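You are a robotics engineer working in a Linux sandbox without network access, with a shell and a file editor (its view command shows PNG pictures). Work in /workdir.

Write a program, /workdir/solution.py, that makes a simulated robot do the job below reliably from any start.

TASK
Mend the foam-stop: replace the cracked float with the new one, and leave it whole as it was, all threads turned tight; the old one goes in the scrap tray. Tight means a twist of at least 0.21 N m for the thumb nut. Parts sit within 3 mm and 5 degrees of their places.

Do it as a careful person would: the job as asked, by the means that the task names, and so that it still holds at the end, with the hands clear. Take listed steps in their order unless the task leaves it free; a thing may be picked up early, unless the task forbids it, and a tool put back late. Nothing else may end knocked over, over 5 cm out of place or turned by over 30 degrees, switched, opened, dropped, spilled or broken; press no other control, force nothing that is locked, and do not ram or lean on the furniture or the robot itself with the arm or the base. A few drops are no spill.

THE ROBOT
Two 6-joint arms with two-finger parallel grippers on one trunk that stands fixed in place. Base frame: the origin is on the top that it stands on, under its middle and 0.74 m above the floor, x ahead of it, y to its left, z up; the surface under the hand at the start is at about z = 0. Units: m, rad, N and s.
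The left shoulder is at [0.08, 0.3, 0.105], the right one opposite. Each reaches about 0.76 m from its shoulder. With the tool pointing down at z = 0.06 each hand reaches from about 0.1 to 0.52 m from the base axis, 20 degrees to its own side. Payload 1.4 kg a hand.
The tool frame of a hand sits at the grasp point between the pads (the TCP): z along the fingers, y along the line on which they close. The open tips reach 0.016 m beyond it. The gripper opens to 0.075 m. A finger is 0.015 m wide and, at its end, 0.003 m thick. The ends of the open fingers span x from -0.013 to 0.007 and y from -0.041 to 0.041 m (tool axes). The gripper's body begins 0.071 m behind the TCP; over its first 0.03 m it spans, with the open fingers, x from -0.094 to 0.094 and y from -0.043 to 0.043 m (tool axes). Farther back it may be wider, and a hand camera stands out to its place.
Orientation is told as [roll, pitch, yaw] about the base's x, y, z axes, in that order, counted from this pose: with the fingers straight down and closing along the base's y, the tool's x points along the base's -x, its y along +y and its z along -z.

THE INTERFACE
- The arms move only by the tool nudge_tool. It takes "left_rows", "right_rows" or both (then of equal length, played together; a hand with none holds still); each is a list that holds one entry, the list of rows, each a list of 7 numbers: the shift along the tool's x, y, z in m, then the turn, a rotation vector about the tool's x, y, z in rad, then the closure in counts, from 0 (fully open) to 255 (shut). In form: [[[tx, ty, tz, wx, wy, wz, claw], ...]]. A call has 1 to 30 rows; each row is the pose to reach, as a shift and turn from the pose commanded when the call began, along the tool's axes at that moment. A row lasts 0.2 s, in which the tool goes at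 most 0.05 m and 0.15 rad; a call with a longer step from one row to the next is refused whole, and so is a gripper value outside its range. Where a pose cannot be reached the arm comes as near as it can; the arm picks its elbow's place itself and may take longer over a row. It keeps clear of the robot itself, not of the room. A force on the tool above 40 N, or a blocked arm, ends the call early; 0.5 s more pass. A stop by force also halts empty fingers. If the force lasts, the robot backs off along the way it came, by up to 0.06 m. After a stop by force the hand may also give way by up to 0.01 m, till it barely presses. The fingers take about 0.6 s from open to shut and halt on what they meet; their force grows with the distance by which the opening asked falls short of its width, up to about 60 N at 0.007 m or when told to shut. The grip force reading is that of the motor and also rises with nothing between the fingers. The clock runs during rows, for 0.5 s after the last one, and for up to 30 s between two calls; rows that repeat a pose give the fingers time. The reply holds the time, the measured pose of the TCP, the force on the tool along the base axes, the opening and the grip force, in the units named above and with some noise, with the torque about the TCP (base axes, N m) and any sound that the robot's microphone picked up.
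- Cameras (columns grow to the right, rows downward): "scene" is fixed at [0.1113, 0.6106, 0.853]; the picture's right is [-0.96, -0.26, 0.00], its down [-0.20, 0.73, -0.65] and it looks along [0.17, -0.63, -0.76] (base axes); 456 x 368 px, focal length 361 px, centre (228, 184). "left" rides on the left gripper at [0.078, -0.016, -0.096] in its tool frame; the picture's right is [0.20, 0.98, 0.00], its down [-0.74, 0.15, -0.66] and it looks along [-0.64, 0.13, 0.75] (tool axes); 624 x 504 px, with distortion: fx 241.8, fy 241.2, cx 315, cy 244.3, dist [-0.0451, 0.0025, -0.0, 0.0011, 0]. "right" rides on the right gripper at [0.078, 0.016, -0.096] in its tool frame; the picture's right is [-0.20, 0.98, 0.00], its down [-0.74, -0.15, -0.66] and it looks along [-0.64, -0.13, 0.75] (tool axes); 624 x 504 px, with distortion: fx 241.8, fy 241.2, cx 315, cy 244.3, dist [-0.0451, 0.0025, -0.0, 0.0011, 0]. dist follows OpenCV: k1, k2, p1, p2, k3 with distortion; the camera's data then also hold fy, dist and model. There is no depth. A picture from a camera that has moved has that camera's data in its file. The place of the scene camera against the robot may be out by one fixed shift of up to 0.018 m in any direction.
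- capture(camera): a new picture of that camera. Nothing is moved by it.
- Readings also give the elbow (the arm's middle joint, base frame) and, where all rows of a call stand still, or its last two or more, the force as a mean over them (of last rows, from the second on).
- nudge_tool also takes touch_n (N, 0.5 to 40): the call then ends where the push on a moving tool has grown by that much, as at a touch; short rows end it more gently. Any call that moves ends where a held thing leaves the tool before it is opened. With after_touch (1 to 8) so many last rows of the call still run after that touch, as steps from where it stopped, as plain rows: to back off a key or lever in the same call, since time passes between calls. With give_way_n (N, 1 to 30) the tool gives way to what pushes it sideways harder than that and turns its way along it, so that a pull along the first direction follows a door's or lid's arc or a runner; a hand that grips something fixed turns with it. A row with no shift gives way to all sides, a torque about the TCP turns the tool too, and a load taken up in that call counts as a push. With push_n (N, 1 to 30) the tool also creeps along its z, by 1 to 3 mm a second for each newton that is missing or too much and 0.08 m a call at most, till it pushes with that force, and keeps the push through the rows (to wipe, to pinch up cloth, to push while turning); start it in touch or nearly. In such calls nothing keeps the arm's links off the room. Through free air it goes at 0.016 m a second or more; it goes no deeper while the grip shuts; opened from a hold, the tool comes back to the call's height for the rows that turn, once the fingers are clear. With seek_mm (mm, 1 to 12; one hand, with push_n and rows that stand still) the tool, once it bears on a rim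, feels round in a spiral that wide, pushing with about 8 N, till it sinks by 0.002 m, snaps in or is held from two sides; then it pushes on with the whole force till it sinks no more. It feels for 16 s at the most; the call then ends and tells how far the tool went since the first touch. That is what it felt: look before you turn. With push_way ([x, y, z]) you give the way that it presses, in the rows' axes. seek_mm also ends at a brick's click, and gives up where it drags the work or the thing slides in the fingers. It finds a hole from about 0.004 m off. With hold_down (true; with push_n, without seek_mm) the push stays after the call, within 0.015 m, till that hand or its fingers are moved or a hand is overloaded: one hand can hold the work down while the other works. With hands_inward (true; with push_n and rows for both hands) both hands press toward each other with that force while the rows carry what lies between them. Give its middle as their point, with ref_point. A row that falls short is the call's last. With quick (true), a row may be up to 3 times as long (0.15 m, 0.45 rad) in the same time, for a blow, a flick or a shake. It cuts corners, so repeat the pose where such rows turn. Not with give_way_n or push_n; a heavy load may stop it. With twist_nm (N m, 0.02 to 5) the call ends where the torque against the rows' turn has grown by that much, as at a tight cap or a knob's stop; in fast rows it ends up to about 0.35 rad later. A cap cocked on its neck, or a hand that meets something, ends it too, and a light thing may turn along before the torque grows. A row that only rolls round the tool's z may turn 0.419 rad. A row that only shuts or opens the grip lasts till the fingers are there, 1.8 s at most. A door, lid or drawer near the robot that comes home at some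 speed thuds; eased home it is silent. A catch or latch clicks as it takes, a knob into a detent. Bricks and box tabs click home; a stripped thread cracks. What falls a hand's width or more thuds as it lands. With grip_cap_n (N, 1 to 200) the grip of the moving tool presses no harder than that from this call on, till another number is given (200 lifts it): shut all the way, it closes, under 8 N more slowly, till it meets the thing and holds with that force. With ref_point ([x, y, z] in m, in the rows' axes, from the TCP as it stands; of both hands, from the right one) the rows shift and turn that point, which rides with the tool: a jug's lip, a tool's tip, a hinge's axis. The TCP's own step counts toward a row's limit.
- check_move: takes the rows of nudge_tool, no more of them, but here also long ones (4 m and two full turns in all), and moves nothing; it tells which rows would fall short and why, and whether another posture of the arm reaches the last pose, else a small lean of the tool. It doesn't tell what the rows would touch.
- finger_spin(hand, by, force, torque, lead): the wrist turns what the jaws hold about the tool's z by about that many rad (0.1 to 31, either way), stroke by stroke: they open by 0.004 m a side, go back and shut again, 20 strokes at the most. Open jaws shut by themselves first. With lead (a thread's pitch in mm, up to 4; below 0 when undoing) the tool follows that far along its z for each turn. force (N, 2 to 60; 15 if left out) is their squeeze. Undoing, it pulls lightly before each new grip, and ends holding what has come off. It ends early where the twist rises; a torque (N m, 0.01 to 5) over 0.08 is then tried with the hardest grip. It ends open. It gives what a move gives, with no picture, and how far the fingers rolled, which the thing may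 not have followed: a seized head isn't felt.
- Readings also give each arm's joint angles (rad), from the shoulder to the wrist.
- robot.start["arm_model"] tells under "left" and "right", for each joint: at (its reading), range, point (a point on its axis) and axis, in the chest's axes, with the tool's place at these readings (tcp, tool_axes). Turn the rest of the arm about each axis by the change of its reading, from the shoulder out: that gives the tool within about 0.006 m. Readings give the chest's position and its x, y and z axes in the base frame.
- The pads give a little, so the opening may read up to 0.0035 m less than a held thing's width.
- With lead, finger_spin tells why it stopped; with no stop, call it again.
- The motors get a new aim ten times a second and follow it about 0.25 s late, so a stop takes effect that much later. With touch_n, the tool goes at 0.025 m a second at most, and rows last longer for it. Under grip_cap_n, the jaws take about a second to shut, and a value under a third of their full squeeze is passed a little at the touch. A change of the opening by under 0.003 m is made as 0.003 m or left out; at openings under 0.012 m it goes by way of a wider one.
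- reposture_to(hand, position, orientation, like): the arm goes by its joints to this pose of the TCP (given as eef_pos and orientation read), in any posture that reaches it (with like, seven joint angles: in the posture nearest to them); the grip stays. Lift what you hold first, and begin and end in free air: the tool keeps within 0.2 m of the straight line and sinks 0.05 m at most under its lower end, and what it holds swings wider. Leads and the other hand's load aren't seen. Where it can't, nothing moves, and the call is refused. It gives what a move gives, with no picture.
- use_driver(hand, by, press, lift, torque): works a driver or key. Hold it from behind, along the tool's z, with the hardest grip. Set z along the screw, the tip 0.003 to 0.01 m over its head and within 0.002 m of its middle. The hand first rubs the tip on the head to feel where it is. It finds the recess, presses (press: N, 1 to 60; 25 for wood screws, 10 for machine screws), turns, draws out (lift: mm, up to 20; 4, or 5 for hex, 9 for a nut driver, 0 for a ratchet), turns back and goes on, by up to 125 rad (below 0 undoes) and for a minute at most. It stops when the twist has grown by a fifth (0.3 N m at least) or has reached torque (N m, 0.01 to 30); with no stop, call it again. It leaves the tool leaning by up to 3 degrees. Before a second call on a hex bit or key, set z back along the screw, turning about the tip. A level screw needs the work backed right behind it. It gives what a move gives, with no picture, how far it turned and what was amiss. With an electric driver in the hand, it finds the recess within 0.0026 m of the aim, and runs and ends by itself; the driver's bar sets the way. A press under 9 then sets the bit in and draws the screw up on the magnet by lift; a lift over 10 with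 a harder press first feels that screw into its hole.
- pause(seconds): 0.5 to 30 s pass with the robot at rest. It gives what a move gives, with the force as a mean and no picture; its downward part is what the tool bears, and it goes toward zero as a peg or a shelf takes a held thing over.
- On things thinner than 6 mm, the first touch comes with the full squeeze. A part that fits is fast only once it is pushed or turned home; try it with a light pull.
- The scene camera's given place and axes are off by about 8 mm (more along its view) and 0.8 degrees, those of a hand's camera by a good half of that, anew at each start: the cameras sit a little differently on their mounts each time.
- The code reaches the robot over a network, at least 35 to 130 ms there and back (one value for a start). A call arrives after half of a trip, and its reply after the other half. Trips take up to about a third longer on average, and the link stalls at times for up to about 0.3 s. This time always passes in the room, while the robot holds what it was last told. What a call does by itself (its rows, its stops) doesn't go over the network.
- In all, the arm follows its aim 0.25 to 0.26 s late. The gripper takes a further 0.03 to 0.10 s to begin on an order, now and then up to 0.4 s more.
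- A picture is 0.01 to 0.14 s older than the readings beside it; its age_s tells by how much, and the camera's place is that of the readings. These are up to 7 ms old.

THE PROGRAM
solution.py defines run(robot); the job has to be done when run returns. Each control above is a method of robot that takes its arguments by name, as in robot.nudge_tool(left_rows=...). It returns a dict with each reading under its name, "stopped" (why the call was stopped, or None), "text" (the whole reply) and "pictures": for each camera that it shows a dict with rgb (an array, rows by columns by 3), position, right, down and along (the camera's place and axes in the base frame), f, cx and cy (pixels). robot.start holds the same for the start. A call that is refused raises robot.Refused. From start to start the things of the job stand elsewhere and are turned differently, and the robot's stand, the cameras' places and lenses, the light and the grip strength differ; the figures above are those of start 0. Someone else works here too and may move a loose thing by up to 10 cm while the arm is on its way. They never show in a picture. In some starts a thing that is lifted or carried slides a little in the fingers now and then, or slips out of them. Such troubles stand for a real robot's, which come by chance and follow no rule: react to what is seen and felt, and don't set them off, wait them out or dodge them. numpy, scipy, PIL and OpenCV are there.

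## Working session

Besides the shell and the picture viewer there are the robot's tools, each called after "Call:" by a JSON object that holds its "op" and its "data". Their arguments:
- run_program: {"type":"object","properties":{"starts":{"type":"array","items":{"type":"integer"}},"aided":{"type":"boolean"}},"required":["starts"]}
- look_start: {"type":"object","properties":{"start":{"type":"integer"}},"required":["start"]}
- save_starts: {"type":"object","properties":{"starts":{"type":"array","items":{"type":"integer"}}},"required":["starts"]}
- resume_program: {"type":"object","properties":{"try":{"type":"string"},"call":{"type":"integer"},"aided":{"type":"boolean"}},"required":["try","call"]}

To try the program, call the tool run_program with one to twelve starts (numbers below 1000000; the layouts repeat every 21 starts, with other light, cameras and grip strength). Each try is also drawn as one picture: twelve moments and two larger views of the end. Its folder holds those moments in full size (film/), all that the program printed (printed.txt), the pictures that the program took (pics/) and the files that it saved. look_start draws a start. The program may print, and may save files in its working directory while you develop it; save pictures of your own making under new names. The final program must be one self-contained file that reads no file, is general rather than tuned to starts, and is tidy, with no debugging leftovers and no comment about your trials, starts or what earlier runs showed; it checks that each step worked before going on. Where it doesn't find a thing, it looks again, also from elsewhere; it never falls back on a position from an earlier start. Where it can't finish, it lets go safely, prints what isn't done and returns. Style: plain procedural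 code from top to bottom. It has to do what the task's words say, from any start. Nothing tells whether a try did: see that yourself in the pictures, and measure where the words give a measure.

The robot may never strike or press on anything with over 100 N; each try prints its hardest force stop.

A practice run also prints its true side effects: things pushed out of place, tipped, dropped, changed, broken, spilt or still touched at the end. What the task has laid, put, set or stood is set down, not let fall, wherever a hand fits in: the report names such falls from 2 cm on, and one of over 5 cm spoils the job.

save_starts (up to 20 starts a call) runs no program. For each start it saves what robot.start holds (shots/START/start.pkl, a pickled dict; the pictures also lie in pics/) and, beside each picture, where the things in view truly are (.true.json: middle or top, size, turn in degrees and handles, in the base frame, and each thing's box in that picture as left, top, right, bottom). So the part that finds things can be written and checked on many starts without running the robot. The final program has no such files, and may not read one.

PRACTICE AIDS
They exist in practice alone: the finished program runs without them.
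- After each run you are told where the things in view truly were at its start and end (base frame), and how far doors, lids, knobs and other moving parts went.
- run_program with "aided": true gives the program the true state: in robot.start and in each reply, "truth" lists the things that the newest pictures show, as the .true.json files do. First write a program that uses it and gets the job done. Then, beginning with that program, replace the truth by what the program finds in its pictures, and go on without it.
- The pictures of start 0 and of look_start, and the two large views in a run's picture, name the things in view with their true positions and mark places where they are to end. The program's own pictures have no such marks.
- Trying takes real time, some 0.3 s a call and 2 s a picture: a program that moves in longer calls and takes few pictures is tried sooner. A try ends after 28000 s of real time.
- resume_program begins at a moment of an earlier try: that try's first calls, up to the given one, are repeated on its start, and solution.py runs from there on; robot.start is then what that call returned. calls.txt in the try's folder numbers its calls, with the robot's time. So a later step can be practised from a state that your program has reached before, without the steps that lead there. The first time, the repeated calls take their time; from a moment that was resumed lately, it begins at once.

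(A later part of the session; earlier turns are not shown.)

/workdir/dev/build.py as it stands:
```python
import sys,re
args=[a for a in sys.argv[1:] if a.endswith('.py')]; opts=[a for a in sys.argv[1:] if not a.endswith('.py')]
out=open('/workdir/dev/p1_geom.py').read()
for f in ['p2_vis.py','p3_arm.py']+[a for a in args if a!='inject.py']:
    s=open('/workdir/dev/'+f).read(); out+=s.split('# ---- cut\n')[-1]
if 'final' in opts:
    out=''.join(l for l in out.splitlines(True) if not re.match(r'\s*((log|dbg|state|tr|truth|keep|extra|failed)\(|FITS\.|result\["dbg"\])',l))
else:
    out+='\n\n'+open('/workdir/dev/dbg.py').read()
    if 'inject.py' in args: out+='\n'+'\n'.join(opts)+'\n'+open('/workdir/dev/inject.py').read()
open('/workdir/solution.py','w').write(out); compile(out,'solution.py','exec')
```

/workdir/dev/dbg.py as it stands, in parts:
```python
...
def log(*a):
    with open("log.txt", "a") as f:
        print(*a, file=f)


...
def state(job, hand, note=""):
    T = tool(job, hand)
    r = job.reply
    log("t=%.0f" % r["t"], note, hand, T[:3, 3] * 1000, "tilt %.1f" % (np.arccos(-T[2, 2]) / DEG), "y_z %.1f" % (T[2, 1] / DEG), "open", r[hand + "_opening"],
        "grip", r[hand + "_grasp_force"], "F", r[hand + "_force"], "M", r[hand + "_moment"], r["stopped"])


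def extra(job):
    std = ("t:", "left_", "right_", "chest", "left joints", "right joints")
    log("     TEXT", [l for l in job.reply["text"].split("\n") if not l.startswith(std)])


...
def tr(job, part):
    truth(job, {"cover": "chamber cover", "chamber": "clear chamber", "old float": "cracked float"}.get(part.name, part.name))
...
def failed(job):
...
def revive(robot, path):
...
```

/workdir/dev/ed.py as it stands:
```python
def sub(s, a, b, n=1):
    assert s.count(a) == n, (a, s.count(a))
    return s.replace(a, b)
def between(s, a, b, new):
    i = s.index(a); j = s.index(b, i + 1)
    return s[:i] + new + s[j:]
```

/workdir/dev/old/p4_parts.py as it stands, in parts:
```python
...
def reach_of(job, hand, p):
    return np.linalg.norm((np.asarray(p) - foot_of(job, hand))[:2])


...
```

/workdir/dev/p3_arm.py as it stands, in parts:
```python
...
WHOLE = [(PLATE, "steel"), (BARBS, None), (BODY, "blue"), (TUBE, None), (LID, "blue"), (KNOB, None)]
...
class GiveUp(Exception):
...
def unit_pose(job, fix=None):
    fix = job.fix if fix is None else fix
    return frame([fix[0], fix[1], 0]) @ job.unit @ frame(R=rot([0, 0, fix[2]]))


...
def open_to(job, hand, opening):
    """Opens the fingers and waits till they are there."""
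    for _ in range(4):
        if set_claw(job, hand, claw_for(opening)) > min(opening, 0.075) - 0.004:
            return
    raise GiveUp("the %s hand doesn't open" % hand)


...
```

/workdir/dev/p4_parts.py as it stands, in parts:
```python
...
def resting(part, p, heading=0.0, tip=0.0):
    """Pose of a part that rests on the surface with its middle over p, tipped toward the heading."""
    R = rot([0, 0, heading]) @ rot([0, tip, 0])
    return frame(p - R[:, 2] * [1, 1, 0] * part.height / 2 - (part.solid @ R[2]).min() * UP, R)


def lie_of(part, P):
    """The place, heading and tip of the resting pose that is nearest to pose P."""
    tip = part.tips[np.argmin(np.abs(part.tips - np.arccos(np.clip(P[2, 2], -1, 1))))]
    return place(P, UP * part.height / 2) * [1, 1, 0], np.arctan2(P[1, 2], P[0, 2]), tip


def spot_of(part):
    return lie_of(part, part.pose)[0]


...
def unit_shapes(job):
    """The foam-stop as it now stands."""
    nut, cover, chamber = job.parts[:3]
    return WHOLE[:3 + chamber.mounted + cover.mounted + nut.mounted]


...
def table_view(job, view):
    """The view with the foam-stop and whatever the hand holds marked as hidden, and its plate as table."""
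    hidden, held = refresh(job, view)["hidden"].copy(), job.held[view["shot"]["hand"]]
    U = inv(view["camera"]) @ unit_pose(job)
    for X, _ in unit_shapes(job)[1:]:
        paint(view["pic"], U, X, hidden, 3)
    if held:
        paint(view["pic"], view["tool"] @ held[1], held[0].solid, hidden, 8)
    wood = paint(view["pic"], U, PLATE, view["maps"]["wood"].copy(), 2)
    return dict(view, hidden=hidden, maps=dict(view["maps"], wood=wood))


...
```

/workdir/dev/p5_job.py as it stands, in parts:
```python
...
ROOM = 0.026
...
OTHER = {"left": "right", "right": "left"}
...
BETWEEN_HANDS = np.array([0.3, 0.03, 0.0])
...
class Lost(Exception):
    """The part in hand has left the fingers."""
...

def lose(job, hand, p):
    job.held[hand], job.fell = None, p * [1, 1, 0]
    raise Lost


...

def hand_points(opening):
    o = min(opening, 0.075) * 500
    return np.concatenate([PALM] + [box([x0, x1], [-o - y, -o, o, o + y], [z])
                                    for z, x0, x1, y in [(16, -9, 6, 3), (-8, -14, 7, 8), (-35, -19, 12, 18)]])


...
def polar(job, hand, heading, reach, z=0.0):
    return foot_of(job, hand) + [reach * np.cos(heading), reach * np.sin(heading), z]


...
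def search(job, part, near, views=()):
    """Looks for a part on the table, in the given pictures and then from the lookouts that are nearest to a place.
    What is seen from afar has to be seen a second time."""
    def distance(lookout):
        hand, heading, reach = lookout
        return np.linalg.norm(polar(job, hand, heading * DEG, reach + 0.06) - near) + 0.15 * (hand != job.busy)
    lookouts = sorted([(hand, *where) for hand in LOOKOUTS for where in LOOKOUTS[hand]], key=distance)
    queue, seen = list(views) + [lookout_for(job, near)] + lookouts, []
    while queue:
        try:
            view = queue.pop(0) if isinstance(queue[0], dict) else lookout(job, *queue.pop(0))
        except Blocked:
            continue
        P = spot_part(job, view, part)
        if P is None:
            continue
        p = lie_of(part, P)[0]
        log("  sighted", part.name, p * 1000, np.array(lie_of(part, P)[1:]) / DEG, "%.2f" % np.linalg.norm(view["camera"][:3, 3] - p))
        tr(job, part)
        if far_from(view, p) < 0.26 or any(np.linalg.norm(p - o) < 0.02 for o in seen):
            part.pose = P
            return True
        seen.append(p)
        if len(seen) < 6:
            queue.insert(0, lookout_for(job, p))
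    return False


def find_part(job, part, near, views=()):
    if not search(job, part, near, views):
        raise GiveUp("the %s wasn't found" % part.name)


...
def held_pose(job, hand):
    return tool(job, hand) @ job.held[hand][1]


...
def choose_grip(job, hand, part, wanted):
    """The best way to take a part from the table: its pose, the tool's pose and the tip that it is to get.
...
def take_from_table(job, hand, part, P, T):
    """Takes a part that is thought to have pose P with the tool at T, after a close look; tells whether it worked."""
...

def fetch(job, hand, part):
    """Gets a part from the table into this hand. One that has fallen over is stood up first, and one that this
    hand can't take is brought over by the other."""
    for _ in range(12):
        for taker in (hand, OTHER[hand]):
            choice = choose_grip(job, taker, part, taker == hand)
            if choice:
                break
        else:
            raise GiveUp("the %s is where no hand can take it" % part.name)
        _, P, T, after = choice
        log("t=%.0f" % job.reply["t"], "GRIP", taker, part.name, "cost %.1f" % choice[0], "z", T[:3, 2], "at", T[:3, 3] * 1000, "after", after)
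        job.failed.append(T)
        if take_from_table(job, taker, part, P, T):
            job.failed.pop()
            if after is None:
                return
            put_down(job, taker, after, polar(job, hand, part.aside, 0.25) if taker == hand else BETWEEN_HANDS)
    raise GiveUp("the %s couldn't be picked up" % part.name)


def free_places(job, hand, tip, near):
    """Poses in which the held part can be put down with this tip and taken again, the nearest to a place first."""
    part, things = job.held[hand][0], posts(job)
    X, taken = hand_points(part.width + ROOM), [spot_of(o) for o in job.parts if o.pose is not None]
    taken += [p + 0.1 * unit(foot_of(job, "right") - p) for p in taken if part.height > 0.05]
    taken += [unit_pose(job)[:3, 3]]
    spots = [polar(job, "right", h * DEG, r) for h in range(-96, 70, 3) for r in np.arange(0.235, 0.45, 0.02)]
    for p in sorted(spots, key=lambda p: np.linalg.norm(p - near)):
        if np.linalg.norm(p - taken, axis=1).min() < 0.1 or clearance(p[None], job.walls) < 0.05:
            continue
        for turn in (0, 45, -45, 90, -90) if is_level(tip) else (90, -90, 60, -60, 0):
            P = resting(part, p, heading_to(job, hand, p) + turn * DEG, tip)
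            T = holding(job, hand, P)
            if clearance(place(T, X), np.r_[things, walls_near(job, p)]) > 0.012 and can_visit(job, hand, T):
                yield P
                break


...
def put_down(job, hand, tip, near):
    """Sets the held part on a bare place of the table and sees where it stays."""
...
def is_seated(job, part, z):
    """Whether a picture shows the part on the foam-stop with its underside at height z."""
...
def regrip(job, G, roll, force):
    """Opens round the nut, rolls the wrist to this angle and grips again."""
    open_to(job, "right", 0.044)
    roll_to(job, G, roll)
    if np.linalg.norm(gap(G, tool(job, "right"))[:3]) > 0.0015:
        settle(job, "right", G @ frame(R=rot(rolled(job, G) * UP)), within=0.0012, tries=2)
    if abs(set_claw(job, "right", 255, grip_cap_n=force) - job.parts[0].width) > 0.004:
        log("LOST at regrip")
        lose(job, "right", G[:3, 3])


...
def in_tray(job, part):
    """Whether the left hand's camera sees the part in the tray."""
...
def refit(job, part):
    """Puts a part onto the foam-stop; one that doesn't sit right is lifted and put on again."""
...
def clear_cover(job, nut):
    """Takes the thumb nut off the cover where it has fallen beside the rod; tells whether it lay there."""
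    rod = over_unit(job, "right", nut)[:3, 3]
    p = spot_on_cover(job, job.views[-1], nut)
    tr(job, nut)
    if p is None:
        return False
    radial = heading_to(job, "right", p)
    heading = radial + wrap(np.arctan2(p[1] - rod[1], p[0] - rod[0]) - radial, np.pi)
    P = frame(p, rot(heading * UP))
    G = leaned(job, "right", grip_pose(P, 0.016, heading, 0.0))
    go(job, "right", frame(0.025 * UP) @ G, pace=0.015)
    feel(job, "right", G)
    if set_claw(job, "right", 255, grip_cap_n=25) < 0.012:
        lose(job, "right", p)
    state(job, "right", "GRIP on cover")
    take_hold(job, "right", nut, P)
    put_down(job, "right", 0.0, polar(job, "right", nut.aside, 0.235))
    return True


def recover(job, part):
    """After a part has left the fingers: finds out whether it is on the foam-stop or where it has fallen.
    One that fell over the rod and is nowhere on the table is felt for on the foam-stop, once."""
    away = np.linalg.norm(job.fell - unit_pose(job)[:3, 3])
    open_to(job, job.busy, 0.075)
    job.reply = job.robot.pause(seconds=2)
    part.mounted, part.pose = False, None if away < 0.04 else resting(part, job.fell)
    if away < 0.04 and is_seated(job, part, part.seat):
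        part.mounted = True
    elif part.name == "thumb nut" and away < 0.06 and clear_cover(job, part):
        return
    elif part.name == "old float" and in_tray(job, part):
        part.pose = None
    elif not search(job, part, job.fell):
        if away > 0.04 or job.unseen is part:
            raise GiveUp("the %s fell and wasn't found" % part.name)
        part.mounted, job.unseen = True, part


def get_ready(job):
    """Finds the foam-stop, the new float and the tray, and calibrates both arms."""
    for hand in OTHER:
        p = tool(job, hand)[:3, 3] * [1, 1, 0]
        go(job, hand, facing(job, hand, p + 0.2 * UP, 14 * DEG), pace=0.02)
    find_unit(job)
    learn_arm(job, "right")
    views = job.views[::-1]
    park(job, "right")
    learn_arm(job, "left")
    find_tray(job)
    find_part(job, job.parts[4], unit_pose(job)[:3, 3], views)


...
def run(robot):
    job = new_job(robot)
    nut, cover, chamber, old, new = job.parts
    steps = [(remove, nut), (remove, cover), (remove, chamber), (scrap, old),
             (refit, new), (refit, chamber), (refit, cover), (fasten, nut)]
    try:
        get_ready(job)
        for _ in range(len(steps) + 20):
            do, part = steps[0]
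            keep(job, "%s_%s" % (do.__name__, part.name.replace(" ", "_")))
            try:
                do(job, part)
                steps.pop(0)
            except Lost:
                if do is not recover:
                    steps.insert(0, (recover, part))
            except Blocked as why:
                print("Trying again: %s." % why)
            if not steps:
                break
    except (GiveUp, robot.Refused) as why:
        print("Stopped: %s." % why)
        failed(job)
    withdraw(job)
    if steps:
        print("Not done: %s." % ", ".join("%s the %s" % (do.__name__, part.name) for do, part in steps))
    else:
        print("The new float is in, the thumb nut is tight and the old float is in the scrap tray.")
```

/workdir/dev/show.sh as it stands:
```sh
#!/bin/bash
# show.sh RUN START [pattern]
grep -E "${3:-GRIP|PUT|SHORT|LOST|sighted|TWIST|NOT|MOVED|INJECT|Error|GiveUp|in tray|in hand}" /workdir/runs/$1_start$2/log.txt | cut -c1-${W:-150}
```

```bash
cd /workdir/dev; for s in 15 18 22; do echo == $s; W=150 ./show.sh 030 $s "GRIP|PUT|SHORT|LOST|sighted|TWIST|NOT|MOVED|INJECT|Error|GiveUp|in tray|in hand" | tail -32; done; ls ../runs/030_start15/pics | tail -8
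```

```text
== 15
INJECT PLAN {np.str_('new float'): 0.12417251513408478, np.str_('chamber'): 0.026213399173799834}
  sighted new float [ 326.99 -438.25    0.  ] [0. 0.] 0.44
  sighted new float [ 330.   -441.58    0.  ] [0. 0.] 0.33
t=138 PUT thumb nut [ 187.89 -497.19    0.  ] z [-0.   -0.03 -1.  ]
  sighted thumb nut [ 188.29 -497.1     0.  ] [0. 0.] 0.18
t=165 PUT cover [ 289.76 -348.96    0.  ] z [ 0.26 -0.05 -0.96]
t=169 LOST cover right [ 290.29 -348.48   62.78] tilt 15.4 y_z 0.0 open 0.0438 grip 0.0 F [1.3, -0.3, 0.2] M [0.01, -0.03, -0.02] stopped in row 18 (r
  sighted cover [ 295.71 -336.22    0.  ] [0. 0.] 0.33
  sighted cover [ 296.13 -335.33    0.  ] [0. 0.] 0.33
t=191 PUT chamber [ 373.17 -267.17    0.  ] z [ 0.42  0.04 -0.91]
INJECT DROP chamber [ 288.34 -150.68  191.62]
t=196 LOST chamber right [ 321.19 -179.64  276.8 ] tilt 25.4 y_z 0.1 open 0.0 grip 0.1 F [-0.9, 0.3, -0.5] M [-0.02, -0.02, -0.03] None
t=216 PUT chamber [ 373.17 -267.17    0.  ] z [ 0.42  0.04 -0.91]
  sighted chamber [ 375.08 -265.98    0.  ] [0. 0.] 0.21
  in tray 995 1120.4026748383185
t=268 GRIP right new float cost 0.1 z [ 0.44 -0.23 -0.87] at [ 327.78 -440.42   35.33] after None
  sighted new float [ 326.53 -439.02    0.  ] [0. 0.] 0.18
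INJECT DROP new float [ 319.41 -190.97  191.28]
t=286 LOST new float right [ 291.94 -153.13  228.28] tilt 29.8 y_z -0.1 open 0.0006 grip 0.0 F [0.6, -1.1, -0.4] M [0.03, -0.02, 0.02] None
  sighted new float [ 343.59 -238.66    0.  ] [0. 0.] 0.35
  sighted new float [ 345.99 -238.52    0.  ] [-3.25 90.  ] 0.33
    raise GiveUp("the %s is where no hand can take it" % part.name)
<run_path>.GiveUp: the new float is where no hand can take it
== 18
t=198 PUT chamber [ 368.02 -365.49    0.  ] z [ 0.41 -0.08 -0.91]
  sighted chamber [ 366.93 -365.96    0.  ] [0. 0.] 0.21
  in tray 1274 1356.9739171213587
t=247 GRIP right new float cost 0.1 z [ 0.5  -0.02 -0.87] at [ 279.32 -309.39   35.33] after None
  sighted new float [ 280.1 -307.3    0. ] [0. 0.] 0.17
INJECT DROP new float [ 257.29 -180.49  187.77]
t=264 LOST new float right [ 245.34 -151.42  226.12] tilt 30.1 y_z 0.3 open 0.0005 grip 0.0 F [1.3, 0.7, 0.3] M [-0.03, 0.0, 0.0] None
  sighted new float [ 219.11 -378.12    0.  ] [145.46  90.  ] 0.32
  sighted new float [ 218.52 -377.33    0.  ] [-34.16  90.  ] 0.30
t=277 GRIP right new float cost 4.8 z [-0.49  0.33 -0.81] at [ 226.55 -382.78   22.97] after 0.0
  sighted new float [ 217.94 -375.15    0.  ] [-34.52  90.  ] 0.19
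t=291 GRIP right new float cost 6.3 z [ 0.14 -0.1  -0.98] at [ 221.35 -377.49   21.42] after 1.5707963267948966
  sighted new float [ 217.18 -375.72    0.  ] [-34.  90.] 0.17
t=303 PUT new float [ 313.5  -273.35    0.  ] z [ 0.17  0.02 -0.99]
  sighted new float [ 316.17 -296.58    0.  ] [ 6.27 90.  ] 0.17
t=312 GRIP right new float cost 3.5 z [ 0.74  0.08 -0.67] at [ 307.51 -297.53   19.85] after -0.0
  sighted new float [ 315.06 -299.36    0.  ] [ 6.48 90.  ] 0.15
t=321 PUT new float [ 371.02 -250.72    0.  ] z [ 0.11 -0.66 -0.74]
  sighted new float [ 371.86 -253.67    0.  ] [0. 0.] 0.18
t=333 GRIP right new float cost 0.4 z [ 0.5  -0.06 -0.87] at [ 369.38 -253.39   35.33] after None
  sighted new float [ 371.03 -253.35    0.  ] [0. 0.] 0.17
     in hand [ 0.07  0.47  0.33 -0.04 -0.12  0.  ] 0.73 61
t=365 GRIP right chamber cost 0.1 z [ 0.41 -0.09 -0.91] at [ 364.86 -365.51   79.53] after None
  sighted chamber [ 367.43 -365.81    0.  ] [0. 0.] 0.21
     in hand [ 1.44  0.1  -1.12 -0.15 -0.32 -0.  ] 0.82 49
t=393 GRIP right cover cost 0.1 z [ 0.22 -0.13 -0.97] at [ 262.1  -419.47   21.33] after None
  sighted cover [ 272.71 -411.65    0.  ] [0. 0.] 0.17
     in hand [-0.4   0.06  0.98 -0.1  -0.03 -0.  ] 0.57 59
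t=420 GRIP right thumb nut cost 0.2 z [ 0.08 -0.13 -0.99] at [ 185.81 -497.11   20.44] after None
  sighted thumb nut [ 186.98 -496.86    0.  ] [0. 0.] 0.17
     in hand [-0.23  0.04  1.09 -0.02  0.27 -0.  ] 0.89 42
TWIST 0.39009293474677986 turns 5.836898144339757
== 22
  in tray 1206 1339.008936113445
t=260 GRIP right new float cost 0.7 z [ 0.39 -0.31 -0.87] at [ 232.47 -323.9    35.33] after None
  sighted new float [ 233.49 -322.38    0.  ] [0. 0.] 0.17
     in hand [-0.05 -0.2   1.5  -0.01 -0.1  -0.  ] 0.74 58
t=290 GRIP right chamber cost 3.8 z [-0.08  0.64 -0.77] at [ 343.32 -317.95   30.33] after 0.0
  sighted chamber [ 329.43 -295.72    0.  ] [100.55  90.  ] 0.21
t=303 PUT chamber [ 289.86 -251.04    0.  ] z [ 0.75  0.15 -0.64]
  sighted chamber [ 300.5  -248.92    0.  ] [0. 0.] 0.17
t=314 GRIP right chamber cost 0.1 z [ 0.41  0.09 -0.91] at [ 298.44 -249.36   79.53] after None
  sighted chamber [ 301.31 -249.75    0.  ] [0. 0.] 0.22
INJECT SLIDE chamber 0.013593738272077126
     in hand [  0.31  -0.23 -13.55  -0.48  -0.94   0.  ] 0.75 51
t=345 GRIP right cover cost 3.7 z [ 0.56  0.41 -0.72] at [ 431.2  -360.23   20.04] after -1.5707963267948966
  sighted cover [ 435.58 -356.01    0.  ] [174.23 180.  ] 0.33
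  sighted cover [ 435.81 -356.5     0.  ] [168.94 180.  ] 0.33
t=366 PUT cover [ 273.86 -438.78    0.  ] z [-0.4  -0.61 -0.69]
  sighted cover [ 268.98 -447.55    0.  ] [-122.67   90.  ] 0.21
t=379 GRIP right cover cost 7.0 z [-0.09 -0.15 -0.98] at [ 268.64 -448.08   32.92] after 1.5707963267948966
  sighted cover [ 265.65 -447.61    0.  ] [-122.37   90.  ] 0.19
t=402 PUT cover [ 273.86 -438.78    0.  ] z [-0.09 -0.15 -0.98]
  sighted cover [ 275.76 -436.88    0.  ] [-122.77   90.  ] 0.18
t=409 GRIP right cover cost 6.0 z [ 0.35  0.54 -0.77] at [ 271.46 -443.54   35.66] after 0.0
  sighted cover [ 273.19 -432.35    0.  ] [-122.71   90.  ] 0.21
t=420 PUT cover [ 273.86 -438.78    0.  ] z [ 0.64 -0.44 -0.63]
  sighted cover [ 283.9  -447.76    0.  ] [0. 0.] 0.17
t=432 GRIP right cover cost 0.1 z [ 0.22 -0.14 -0.97] at [ 282.82 -447.04   21.33] after None
  sighted cover [ 282.4  -447.85    0.  ] [0. 0.] 0.18
     in hand [-1.16 -0.03  0.23 -0.11  0.17 -0.  ] 0.62 60
t=458 GRIP right thumb nut cost 0.2 z [ 0.08 -0.13 -0.99] at [ 186.91 -497.1    20.44] after None
  sighted thumb nut [ 193.4  -495.28    0.  ] [0. 0.] 0.18
     in hand [ 0.12 -0.09  1.01 -0.03  0.21 -0.  ] 0.9 36
TWIST 0.3845847613773956 turns 5.649153465408794
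214_right.json
214_right.png
216_scene.json
216_scene.png
217_right.json
217_right.png
218_left.json
218_left.png
```

```bash
cd /workdir/dev; tail -5 ../runs/030_start15/log.txt | cut -c1-330; python3 - <<'E'
from PIL import Image
a=Image.open('../runs/030_start15/pics/217_right.png').resize((1248,1008),Image.BICUBIC); a.save('/tmp/a.png')
E
```

```text
     TEXT []
KEPT failed t 299.7
scene [('new float', [0.341, -0.238, 0.023], 170), ('clear chamber', [0.377, -0.268, 0.045], 0), ('chamber cover', [0.297, -0.334, 0.012], 0), ('thumb nut', [0.192, -0.495, 0.01], 0), ('cracked float', [0.459, 0.327, 0.024], 0), ('scrap tray', [0.461, 0.326, 0.015], 0), ('cup of pale blue paint', [0.155, 0.128, 0.045], 0), ('lea
right [('new float', [0.341, -0.238, 0.023], 170), ('clear chamber', [0.377, -0.268, 0.045], 0), ('chamber cover', [0.297, -0.334, 0.012], 0), ('thumb nut', [0.192, -0.495, 0.01], 0), ('cracked float', [0.459, 0.327, 0.024], 0), ('scrap tray', [0.461, 0.326, 0.015], 0), ('cup of pale blue paint', [0.155, 0.128, 0.045], 0), ('lea
left [('new float', [0.341, -0.238, 0.023], 170), ('clear chamber', [0.377, -0.268, 0.045], 0), ('chamber cover', [0.297, -0.334, 0.012], 0), ('thumb nut', [0.192, -0.495, 0.01], 0), ('cracked float', [0.459, 0.327, 0.024], 0), ('scrap tray', [0.461, 0.326, 0.015], 0), ('cup of pale blue paint', [0.155, 0.128, 0.045], 0), ('leaf
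```

View /tmp/a.png

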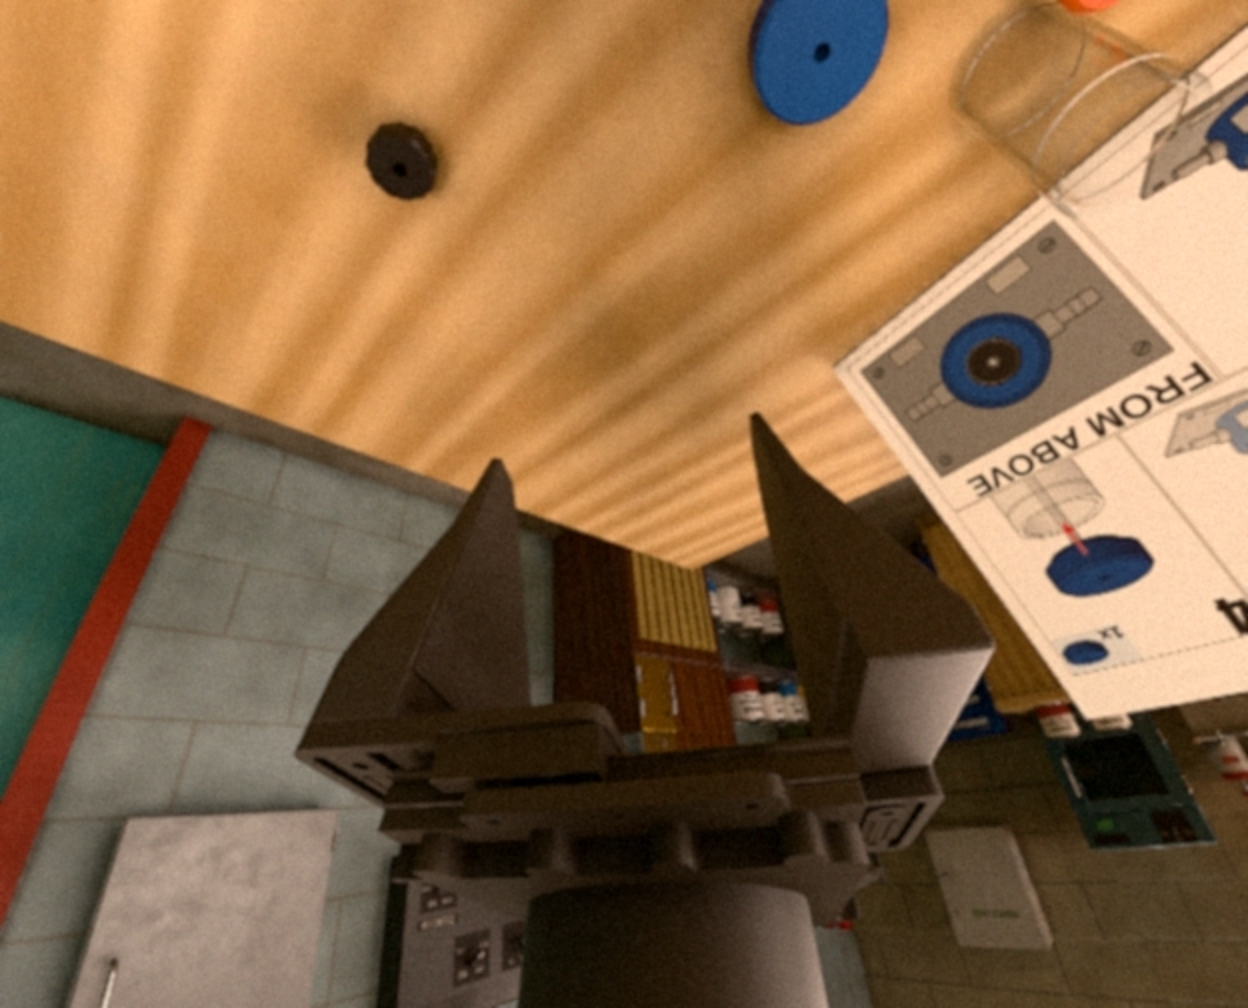

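```bash
cd /workdir/dev; python3 - <<'E'
from ed import *
s=open('p5_job.py').read()
s=between(s,'def lose','def hand_points','''def lose(job, hand, part, p):
    job.held[hand], job.fell = None, p * [1, 1, 0]
    part.mounted, part.pose = False, resting(part, job.fell)
    raise Lost(part)


def check_held(job, hand):
    if job.held[hand] and abs(job.reply[hand + "_opening"] - job.gripped) > 0.005:
        state(job, hand, "LOST " + job.held[hand][0].name)
        extra(job)
        lose(job, hand, job.held[hand][0], held_pose(job, hand)[:3, 3])


''')
s=sub(s,'lose(job, "right", G[:3, 3])','lose(job, "right", job.parts[0], G[:3, 3])')
s=sub(s,'lose(job, "right", p)','lose(job, "right", nut, p)')
s=between(s,'    away = np.linalg.norm(job.fell','def get_ready','''    near = np.linalg.norm(job.fell - unit_pose(job)[:3, 3]) < 0.11
    open_to(job, job.busy, 0.075)
    job.reply = job.robot.pause(seconds=2)
    if near and is_seated(job, part, part.seat):
        part.mounted, part.pose = True, None
    elif near and part.name == "thumb nut" and clear_cover(job, part):
        return
    elif part.name == "old float" and in_tray(job, part):
        part.pose = None
    elif not search(job, part, job.fell):
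        if not near or job.unseen is part:
            raise GiveUp("the %s fell and wasn't found" % part.name)
        part.mounted, part.pose, job.unseen = True, None, part


''')
s=sub(s,'''            except Lost:
                if do is not recover:
                    steps.insert(0, (recover, part))
''','''            except Lost as lost:
                if do is not recover:
                    steps.insert(0, (recover, lost.args[0]))
''')
s=sub(s,'''        if P is None:
            continue
        p = lie_of(part, P)[0]
''','''        if P is None or min(reach_of(job, hand, P[:3, 3]) for hand in OTHER) < 0.09:
            continue
        p = lie_of(part, P)[0]
''')
s=between(s,'def fetch','def free_places','''def make_room(job, part):
    """Moves the part that is nearest to one which no hand can take."""
    others = [other for other in job.parts if other is not part and other.pose is not None]
    other = min(others, key=lambda other: np.linalg.norm(spot_of(other) - spot_of(part)), default=None)
    if other is None or np.linalg.norm(spot_of(other) - spot_of(part)) > 0.16:
        raise GiveUp("the %s is where no hand can take it" % part.name)
    log("MAKE ROOM", other.name)
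    fetch(job, "right", other, False)
    put_down(job, "right", 0.0, polar(job, "right", -1.5 if spot_of(part)[1] > -0.42 else 0.0, 0.25))


def fetch(job, hand, part, may_clear=True):
    """Gets a part from the table into this hand. One that has fallen over is stood up first, and one that this
    hand can't take is brought over by the other."""
    for _ in range(12):
        for taker in (hand, OTHER[hand]):
            choice = choose_grip(job, taker, part, taker == hand)
            if choice:
                break
        if not choice and not may_clear:
            break
        if not choice:
            make_room(job, part)
            find_part(job, part, spot_of(part))
            continue
        _, P, T, after = choice
        log("t=%.0f" % job.reply["t"], "GRIP", taker, part.name, "cost %.1f" % choice[0], "z", T[:3, 2], "at", T[:3, 3] * 1000, "after", after)
        job.failed.append(T)
        if take_from_table(job, taker, part, P, T):
            job.failed.pop()
            if after is None:
                return
            put_down(job, taker, after, polar(job, hand, part.aside, 0.25) if taker == hand else BETWEEN_HANDS)
    raise GiveUp("the %s couldn't be picked up" % part.name)


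''')
open('p5_job.py','w').write(s)
s=open('p4_parts.py').read()
s=sub(s,'for X, _ in unit_shapes(job)[1:]:','for X, _ in WHOLE[1:]:')
open('p4_parts.py','w').write(s)
E
grep -n "^" ../runs/030_start15/calls.txt | tail -2
cat > r1.py <<'E'
# ---- cut


def run(robot):
    job = revive(robot, "/workdir/runs/030_start15/failed.pkl")
    for part in job.parts[4], job.parts[2]:
        refit(job, part)
        log("RESULT", part.mounted)
        tr(job, part)
E
python3 build.py p4_parts.py p5_job.py r1.py
```

```text
187:187 300.9 s nudge_tool
188:188 301.7 s nudge_tool
```

Call:
{"op": "resume_program", "data": {"try": "030_start15", "call": 188, "aided": true}}

```text
start 15: the program ran to its end; ended at 551 s after 171 calls; force stops 0; side effects: none; picture: runs/031_start15/film.png
truly, at the start (base frame, m): new float middle [0.331, -0.439, 0.02], turned 148.0 degrees; clear chamber middle [0.295, -0.152, 0.087], turned -90.0 degrees; chamber cover middle [0.295, -0.152, 0.136], turned -90.0 degrees; thumb nut middle [0.295, -0.152, 0.158], turned -90.0 degrees; cracked float middle [0.295, -0.152, 0.07], turned -90.0 degrees; scrap tray top [0.461, 0.326, 0.004], turned -86.0 degrees; scrap tray middle [0.461, 0.326, 0.015], turned -86.0 degrees; leaflet middle [0.544, -0.193, 0.133], turned -77.0 degrees; cup of pale blue paint middle [0.155, 0.128, 0.045], turned -78.0 degrees
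truly, at the end (base frame, m):
```

```bash
cd /workdir/dev; W=150 ./show.sh 031 15 "GRIP|PUT|SHORT|LOST|sighted|TWIST|NOT|MOVED|INJECT|Error|GiveUp|in tray|in hand|seated|shut on|RESULT|ROOM|TRUE"; cat ../runs/031_start15/printed.txt
```

```text
MAKE ROOM chamber
t=306 GRIP right chamber cost 0.1 z [ 0.42  0.05 -0.91] at [ 372.98 -266.2    79.53] after None
  sighted chamber [ 375.88 -267.27    0.  ] [0. 0.] 0.22
     TRUE clear chamber [0.377, -0.268, 0.045] yaw -117.0 tilt 0
t=316 shut on chamber right [ 372.9  -268.21   78.01] tilt 24.8 y_z 0.1 open 0.0519 grip 22.5 F [-0.1, -0.1, 0.2] M [0.0, -0.01, 0.02] None
t=316 PUT chamber [  73.25 -554.75    0.  ] z [ 0.02 -0.42 -0.91]
  sighted chamber [  72.83 -558.71    0.  ] [0. 0.] 0.22
     TRUE clear chamber [0.08, -0.553, 0.045] yaw 150.0 tilt 0
  sighted new float [ 342.45 -238.57    0.  ] [0. 0.] 0.33
     TRUE new float [0.341, -0.238, 0.023] yaw -96.0 tilt 170
  sighted new float [ 345.98 -237.19    0.  ] [178.14  90.  ] 0.34
     TRUE new float [0.341, -0.238, 0.023] yaw -96.0 tilt 170
t=337 GRIP right new float cost 6.6 z [ 0.  0. -1.] at [ 350.98 -237.35   21.5 ] after 1.5707963267948966
  sighted new float [ 342.88 -239.17    0.  ] [0. 0.] 0.33
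     TRUE new float [0.341, -0.238, 0.023] yaw -96.0 tilt 170
  sighted new float [ 346.46 -237.87    0.  ] [176.77  90.  ] 0.34
     TRUE new float [0.341, -0.238, 0.023] yaw -96.0 tilt 170
t=356 shut on new float right [ 351.57 -238.2    21.72] tilt 0.3 y_z 0.1 open 0.0 grip 26.0 F [-0.1, -0.3, 0.1] M [-0.01, -0.03, 0.01] None
t=357 GRIP right new float cost 10.6 z [ 0.  0. -1.] at [ 351.45 -238.15   21.5 ] after 1.5707963267948966
  sighted new float [ 334.9  -237.46    0.  ] [168.9  90. ] 0.36
     TRUE new float [0.329, -0.237, 0.023] yaw -138.0 tilt 170
  sighted new float [ 334.4  -237.05    0.  ] [175.  90.] 0.33
     TRUE new float [0.329, -0.237, 0.023] yaw -138.0 tilt 170
t=378 shut on new float right [ 339.27 -236.55   21.01] tilt 0.3 y_z 0.3 open 0.0 grip 19.6 F [0.9, 0.0, 0.4] M [0.0, -0.04, 0.01] None
t=380 GRIP right new float cost 15.0 z [ 0.  0. -1.] at [ 339.39 -237.48   21.5 ] after 1.5707963267948966
  sighted new float [ 319.21 -234.88    0.  ] [0. 0.] 0.33
     TRUE new float [0.317, -0.234, 0.023] yaw -147.0 tilt 168
  sighted new float [ 319.45 -234.59    0.  ] [0. 0.] 0.33
     TRUE new float [0.317, -0.234, 0.023] yaw -147.0 tilt 168
t=388 GRIP right new float cost 2.5 z [ 0.48  0.12 -0.87] at [ 317.02 -235.2    35.33] after None
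  sighted new float [ 319.55 -235.26    0.  ] [0. 0.] 0.33
     TRUE new float [0.317, -0.234, 0.023] yaw -147.0 tilt 168
  sighted new float [ 320.22 -235.78    0.  ] [0. 0.] 0.33
     TRUE new float [0.317, -0.234, 0.023] yaw -147.0 tilt 168
t=404 shut on new float right [ 316.54 -236.99   33.79] tilt 29.6 y_z -0.1 open 0.0313 grip 21.7 F [-0.4, 0.3, 0.5] M [0.01, 0.02, 0.01] None
     in hand [-9.58  0.12  1.26 -0.17  0.15 -0.  ] 0.78 63
     TRUE new float [0.288, -0.156, 0.208] yaw -130.0 tilt 180
     in hand [-9.37  0.03  1.2  -0.17  0.16 -0.  ] 0.78 62
     TRUE new float [0.297, -0.152, 0.206] yaw -130.0 tilt 180
     in hand [-9.62 -0.31  1.21 -0.07  0.1  -0.  ] 0.74 60
     TRUE new float [0.295, -0.152, 0.207] yaw -130.0 tilt 179
     in hand [ 2.14 -0.12 -7.59 -0.02 -0.04 -0.  ] 0.44 35
     TRUE new float [0.295, -0.151, 0.205] yaw -130.0 tilt 176
     in hand [-10.11   0.12   1.6   -0.14   0.21   0.  ] 0.77 63
     TRUE new float [0.294, -0.151, 0.205] yaw -130.0 tilt 177
     in hand [-9.96  0.38  1.38 -0.24  0.25 -0.  ] 0.78 64
     TRUE new float [0.296, -0.151, 0.204] yaw -130.0 tilt 178
NOT ON
t=480 PUT new float [ 373.17 -267.17    0.  ] z [ 0.49  0.05 -0.87]
  sighted new float [ 375.71 -267.95    0.  ] [0. 0.] 0.17
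     TRUE new float [0.379, -0.268, 0.02] yaw -157.0 tilt 180
t=490 GRIP right new float cost 0.1 z [ 0.5   0.05 -0.87] at [ 373.22 -268.21   35.33] after None
  sighted new float [ 375.48 -268.12    0.  ] [0. 0.] 0.18
     TRUE new float [0.379, -0.268, 0.02] yaw -157.0 tilt 180
t=498 shut on new float right [ 373.18 -269.11   34.79] tilt 29.9 y_z -0.1 open 0.0316 grip 23.0 F [0.7, -0.5, 0.1] M [-0.03, -0.03, -0.03] None
     in hand [ 0.78  0.    2.25 -0.17  0.16 -0.  ] 0.74 53
     TRUE new float [0.296, -0.151, 0.21] yaw -130.0 tilt 179
  fit 36 seated new float [(0.69, 50)]
     seated new float [-0.3  -0.66 -1.61]
RESULT True
t=518 GRIP right chamber cost 0.1 z [ 0.02 -0.42 -0.91] at [  72.73 -556.6    79.53] after None
  sighted chamber [  73.   -559.56    0.  ] [0. 0.] 0.22
t=531 shut on chamber right [  73.44 -557.26   77.99] tilt 24.5 y_z -0.1 open 0.0516 grip 20.7 F [-0.3, -0.1, -0.1] M [0.02, 0.04, 0.05] None
     in hand [-0.02 -0.72  2.63  0.34 -0.2   0.  ] 0.55 33
  fit 41 seated chamber [(0.82, 56)]
     seated chamber [0.21 0.02 1.09]
RESULT True
```

```bash
cd /workdir/dev; python3 build.py p4_parts.py p5_job.py inject.py SEED=6 'WHO=["thumb nut","cover","chamber","old float","new float"]' HOWMANY=2 MINZ=0.1 MINR=0.0 MAXR=0.06 SLIDES=0.1
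```

```text
(no output)
```

Call:
{"op": "run_program", "data": {"starts": [17,19,23,25,26,27,28,29], "aided": true}}

```text
start 17: the program ran to its end; ended at 582 s after 355 calls; force stops 0; side effects: none; picture: runs/032_start17/film.png
truly, at the start (base frame, m): new float middle [0.15, -0.16, 0.02], turned 55.0 degrees; clear chamber middle [0.245, -0.152, 0.087], turned -90.0 degrees; chamber cover middle [0.245, -0.152, 0.136], turned -90.0 degrees; thumb nut middle [0.245, -0.152, 0.158], turned -90.0 degrees; cracked float middle [0.245, -0.152, 0.07], turned -90.0 degrees; scrap tray top [0.394, 0.315, 0.004], turned -52.0 degrees; scrap tray middle [0.394, 0.315, 0.015], turned -52.0 degrees; leaflet middle [0.448, -0.109, 0.133], turned -89.0 degrees; cup of pale blue paint middle [0.105, 0.128, 0.045], turned -78.0 degrees
truly, at the end (base frame, m): new float middle [0.244, -0.153, 0.07], turned 66.0 degrees; clear chamber middle [0.245, -0.151, 0.087], turned 155.0 degrees; chamber cover middle [0.245, -0.152, 0.136], turned 17.0 degrees; thumb nut middle [0.245, -0.152, 0.158], turned 84.0 degrees; cracked float middle [0.395, 0.318, 0.024], turned -18.0 degrees; scrap tray top [0.394, 0.315, 0.004], turned -52.0 degrees; scrap tray middle [0.394, 0.315, 0.015], turned -52.0 degrees; cup of pale blue paint middle [0.105, 0.128, 0.045], turned -78.0 degrees; leaflet middle [0.449, -0.109, 0.133], turned -89.0 degrees
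The new float is in, the thumb nut is tight and the old float is in the scrap tray.

start 19: the program ran to its end; ended at 644 s after 429 calls; force stops 0; side effects: none; picture: runs/032_start19/film.png
truly, at the start (base frame, m): new float middle [0.379, -0.423, 0.02], turned 113.0 degrees; clear chamber middle [0.295, -0.152, 0.087], turned -90.0 degrees; chamber cover middle [0.295, -0.152, 0.136], turned -90.0 degrees; thumb nut middle [0.295, -0.152, 0.158], turned -90.0 degrees; cracked float middle [0.295, -0.152, 0.07], turned -90.0 degrees; scrap tray top [0.489, 0.312, 0.004], turned -51.0 degrees; scrap tray middle [0.489, 0.312, 0.015], turned -51.0 degrees; cup of pale blue paint middle [0.155, 0.128, 0.045], turned -78.0 degrees; leaflet middle [0.539, -0.023, 0.133], turned -79.0 degrees
truly, at the end (base frame, m): new float middle [0.296, -0.152, 0.07], turned 18.0 degrees; clear chamber middle [0.294, -0.152, 0.087], turned -88.0 degrees; chamber cover middle [0.294, -0.152, 0.136], turned -3.0 degrees; thumb nut middle [0.295, -0.152, 0.158], turned -83.0 degrees; cracked float middle [0.489, 0.315, 0.024], turned -25.0 degrees; scrap tray top [0.489, 0.312, 0.004], turned -51.0 degrees; scrap tray middle [0.489, 0.312, 0.015], turned -51.0 degrees; cup of pale blue paint middle [0.155, 0.128, 0.045], turned -78.0 degrees; leaflet middle [0.545, -0.02, 0.133], turned -78.0 degrees
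The new float is in, the thumb nut is tight and the old float is in the scrap tray.

start 23: the program ran to its end; ended at 595 s after 390 calls; force stops 0; side effects: none; picture: runs/032_start23/film.png
truly, at the start (base frame, m): new float middle [0.363, -0.302, 0.02], turned 174.0 degrees; clear chamber middle [0.295, -0.152, 0.087], turned -90.0 degrees; chamber cover middle [0.295, -0.152, 0.136], turned -90.0 degrees; thumb nut middle [0.295, -0.152, 0.158], turned -90.0 degrees; cracked float middle [0.295, -0.152, 0.07], turned -90.0 degrees; scrap tray top [0.365, 0.315, 0.004], turned -61.0 degrees; scrap tray middle [0.365, 0.315, 0.015], turned -61.0 degrees; leaflet middle [0.534, -0.163, 0.133], turned -83.0 degrees; cup of pale blue paint middle [0.155, 0.128, 0.045], turned -78.0 degrees
truly, at the end (base frame, m): new float middle [0.295, -0.152, 0.07], turned -154.0 degrees; clear chamber middle [0.296, -0.152, 0.087], turned -63.0 degrees; chamber cover middle [0.295, -0.152, 0.144], turned -24.0 degrees; thumb nut middle [0.295, -0.152, 0.165], turned 169.0 degrees; cracked float middle [0.369, 0.317, 0.024], turned -24.0 degrees; scrap tray top [0.365, 0.315, 0.004], turned -61.0 degrees; scrap tray middle [0.365, 0.315, 0.015], turned -61.0 degrees; cup of pale blue paint middle [0.155, 0.128, 0.045], turned -78.0 degrees; leaflet middle [0.534, -0.163, 0.133], turned -83.0 degrees
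Not done: recover the thumb nut, fasten the thumb nut.

start 25: the program ran to its end; ended at 580 s after 342 calls; force stops 0; side effects: none; picture: runs/032_start25/film.png
truly, at the start (base frame, m): new float middle [0.3, -0.364, 0.02], turned 73.0 degrees; clear chamber middle [0.295, -0.152, 0.087], turned -90.0 degrees; chamber cover middle [0.295, -0.152, 0.136], turned -90.0 degrees; thumb nut middle [0.295, -0.152, 0.158], turned -90.0 degrees; cracked float middle [0.295, -0.152, 0.07], turned -90.0 degrees; scrap tray top [0.354, 0.353, 0.004], turned -92.0 degrees; scrap tray middle [0.354, 0.353, 0.015], turned -92.0 degrees; leaflet middle [0.489, -0.011, 0.133], turned -84.0 degrees; cup of pale blue paint middle [0.155, 0.128, 0.045], turned -78.0 degrees
truly, at the end (base frame, m): new float middle [0.295, -0.151, 0.07], turned 74.0 degrees; clear chamber middle [0.296, -0.152, 0.087], turned -24.0 degrees; chamber cover middle [0.295, -0.151, 0.136], turned -85.0 degrees; thumb nut middle [0.295, -0.152, 0.158], turned -69.0 degrees; cracked float middle [0.355, 0.354, 0.024], turned -18.0 degrees; scrap tray top [0.354, 0.353, 0.004], turned -92.0 degrees; scrap tray middle [0.354, 0.353, 0.015], turned -92.0 degrees; cup of pale blue paint middle [0.155, 0.128, 0.045], turned -78.0 degrees; leaflet middle [0.49, -0.011, 0.133], turned -84.0 degrees
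The new float is in, the thumb nut is tight and the old float is in the scrap tray.

start 26: the program ran to its end; ended at 540 s after 320 calls; force stops 0; side effects: none; picture: runs/032_start26/film.png
truly, at the start (base frame, m): new float middle [0.282, -0.24, 0.02], turned 80.0 degrees; clear chamber middle [0.295, -0.102, 0.087], turned -90.0 degrees; chamber cover middle [0.295, -0.102, 0.136], turned -90.0 degrees; thumb nut middle [0.295, -0.102, 0.158], turned -90.0 degrees; cracked float middle [0.295, -0.102, 0.07], turned -90.0 degrees; scrap tray top [0.431, 0.332, 0.004], turned -93.0 degrees; scrap tray middle [0.431, 0.332, 0.015], turned -93.0 degrees; leaflet middle [0.573, -0.162, 0.133], turned -82.0 degrees; cup of pale blue paint middle [0.155, 0.178, 0.045], turned -78.0 degrees
truly, at the end (base frame, m): new float middle [0.294, -0.102, 0.07], turned -111.0 degrees; clear chamber middle [0.295, -0.102, 0.087], turned -81.0 degrees; chamber cover middle [0.295, -0.102, 0.136], turned -89.0 degrees; thumb nut middle [0.295, -0.102, 0.158], turned -70.0 degrees; cracked float middle [0.43, 0.335, 0.024], turned -25.0 degrees; scrap tray top [0.431, 0.332, 0.004], turned -93.0 degrees; scrap tray middle [0.431, 0.332, 0.015], turned -93.0 degrees; cup of pale blue paint middle [0.155, 0.178, 0.045], turned -78.0 degrees; leaflet middle [0.573, -0.162, 0.133], turned -82.0 degrees
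The new float is in, the thumb nut is tight and the old float is in the scrap tray.

start 27: the program ran to its end; ended at 487 s after 301 calls; force stops 0; side effects: none; picture: runs/032_start27/film.png
truly, at the start (base frame, m): new float middle [0.31, -0.034, 0.02], turned -97.0 degrees; clear chamber middle [0.295, -0.152, 0.087], turned -90.0 degrees; chamber cover middle [0.295, -0.152, 0.136], turned -90.0 degrees; thumb nut middle [0.295, -0.152, 0.158], turned -90.0 degrees; cracked float middle [0.295, -0.152, 0.07], turned -90.0 degrees; scrap tray top [0.425, 0.316, 0.004], turned -57.0 degrees; scrap tray middle [0.425, 0.316, 0.015], turned -57.0 degrees; leaflet middle [0.558, -0.14, 0.133], turned -100.0 degrees; cup of pale blue paint middle [0.155, 0.128, 0.045], turned -78.0 degrees
truly, at the end (base frame, m): new float middle [0.295, -0.153, 0.07], turned -97.0 degrees; clear chamber middle [0.294, -0.152, 0.087], turned -84.0 degrees; chamber cover middle [0.295, -0.153, 0.136], turned -23.0 degrees; thumb nut middle [0.295, -0.152, 0.158], turned -80.0 degrees; cracked float middle [0.426, 0.319, 0.024], turned -24.0 degrees; scrap tray top [0.425, 0.316, 0.004], turned -57.0 degrees; scrap tray middle [0.425, 0.316, 0.015], turned -57.0 degrees; cup of pale blue paint middle [0.155, 0.128, 0.045], turned -78.0 degrees; leaflet middle [0.558, -0.14, 0.133], turned -100.0 degrees
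The new float is in, the thumb nut is tight and the old float is in the scrap tray.

start 28: the program ran to its end; ended at 678 s after 416 calls; force stops 0; side effects: none; picture: runs/032_start28/film.png
truly, at the start (base frame, m): new float middle [0.163, -0.421, 0.02], turned -44.0 degrees; clear chamber middle [0.295, -0.152, 0.087], turned -90.0 degrees; chamber cover middle [0.295, -0.152, 0.136], turned -90.0 degrees; thumb nut middle [0.295, -0.152, 0.158], turned -90.0 degrees; cracked float middle [0.295, -0.152, 0.07], turned -90.0 degrees; scrap tray top [0.427, 0.248, 0.004], turned -110.0 degrees; scrap tray middle [0.427, 0.248, 0.015], turned -110.0 degrees; leaflet middle [0.561, -0.25, 0.133], turned -74.0 degrees; cup of pale blue paint middle [0.155, 0.128, 0.045], turned -78.0 degrees
truly, at the end (base frame, m): new float middle [0.294, -0.152, 0.07], turned -7.0 degrees; clear chamber middle [0.295, -0.151, 0.087], turned 139.0 degrees; chamber cover middle [0.295, -0.151, 0.136], turned -45.0 degrees; thumb nut middle [0.295, -0.152, 0.158], turned -123.0 degrees; cracked float middle [0.432, 0.248, 0.024], turned -34.0 degrees; scrap tray top [0.427, 0.248, 0.004], turned -110.0 degrees; scrap tray middle [0.427, 0.248, 0.015], turned -110.0 degrees; cup of pale blue paint middle [0.155, 0.128, 0.045], turned -78.0 degrees; leaflet middle [0.565, -0.249, 0.133], turned -74.0 degrees
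The new float is in, the thumb nut is tight and the old float is in the scrap tray.

start 29: the program ran to its end; ended at 448 s after 257 calls; force stops 0; side effects: fob float on the floor; picture: runs/032_start29/film.png
truly, at the start (base frame, m): new float middle [0.234, -0.341, 0.02], turned -135.0 degrees; clear chamber middle [0.295, -0.152, 0.087], turned -90.0 degrees; chamber cover middle [0.295, -0.152, 0.136], turned -90.0 degrees; thumb nut middle [0.295, -0.152, 0.158], turned -90.0 degrees; cracked float middle [0.295, -0.152, 0.07], turned -90.0 degrees; scrap tray top [0.417, 0.241, 0.004], turned -61.0 degrees; scrap tray middle [0.417, 0.241, 0.015], turned -61.0 degrees; leaflet middle [0.498, -0.121, 0.133], turned -75.0 degrees; cup of pale blue paint middle [0.155, 0.128, 0.045], turned -78.0 degrees
truly, at the end (base frame, m): clear chamber middle [0.355, -0.384, 0.027], turned 46.0 degrees; chamber cover middle [0.276, -0.438, 0.012], turned -155.0 degrees; thumb nut middle [0.189, -0.494, 0.01], turned -118.0 degrees; cracked float middle [0.419, 0.243, 0.024], turned -36.0 degrees; scrap tray top [0.417, 0.241, 0.004], turned -61.0 degrees; scrap tray middle [0.417, 0.241, 0.015], turned -61.0 degrees; cup of pale blue paint middle [0.155, 0.128, 0.045], turned -78.0 degrees; leaflet middle [0.498, -0.121, 0.133], turned -75.0 degrees
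Stopped: the new float doesn't come off.
Not done: refit the new float, refit the chamber, refit the cover, fasten the thumb nut.
```

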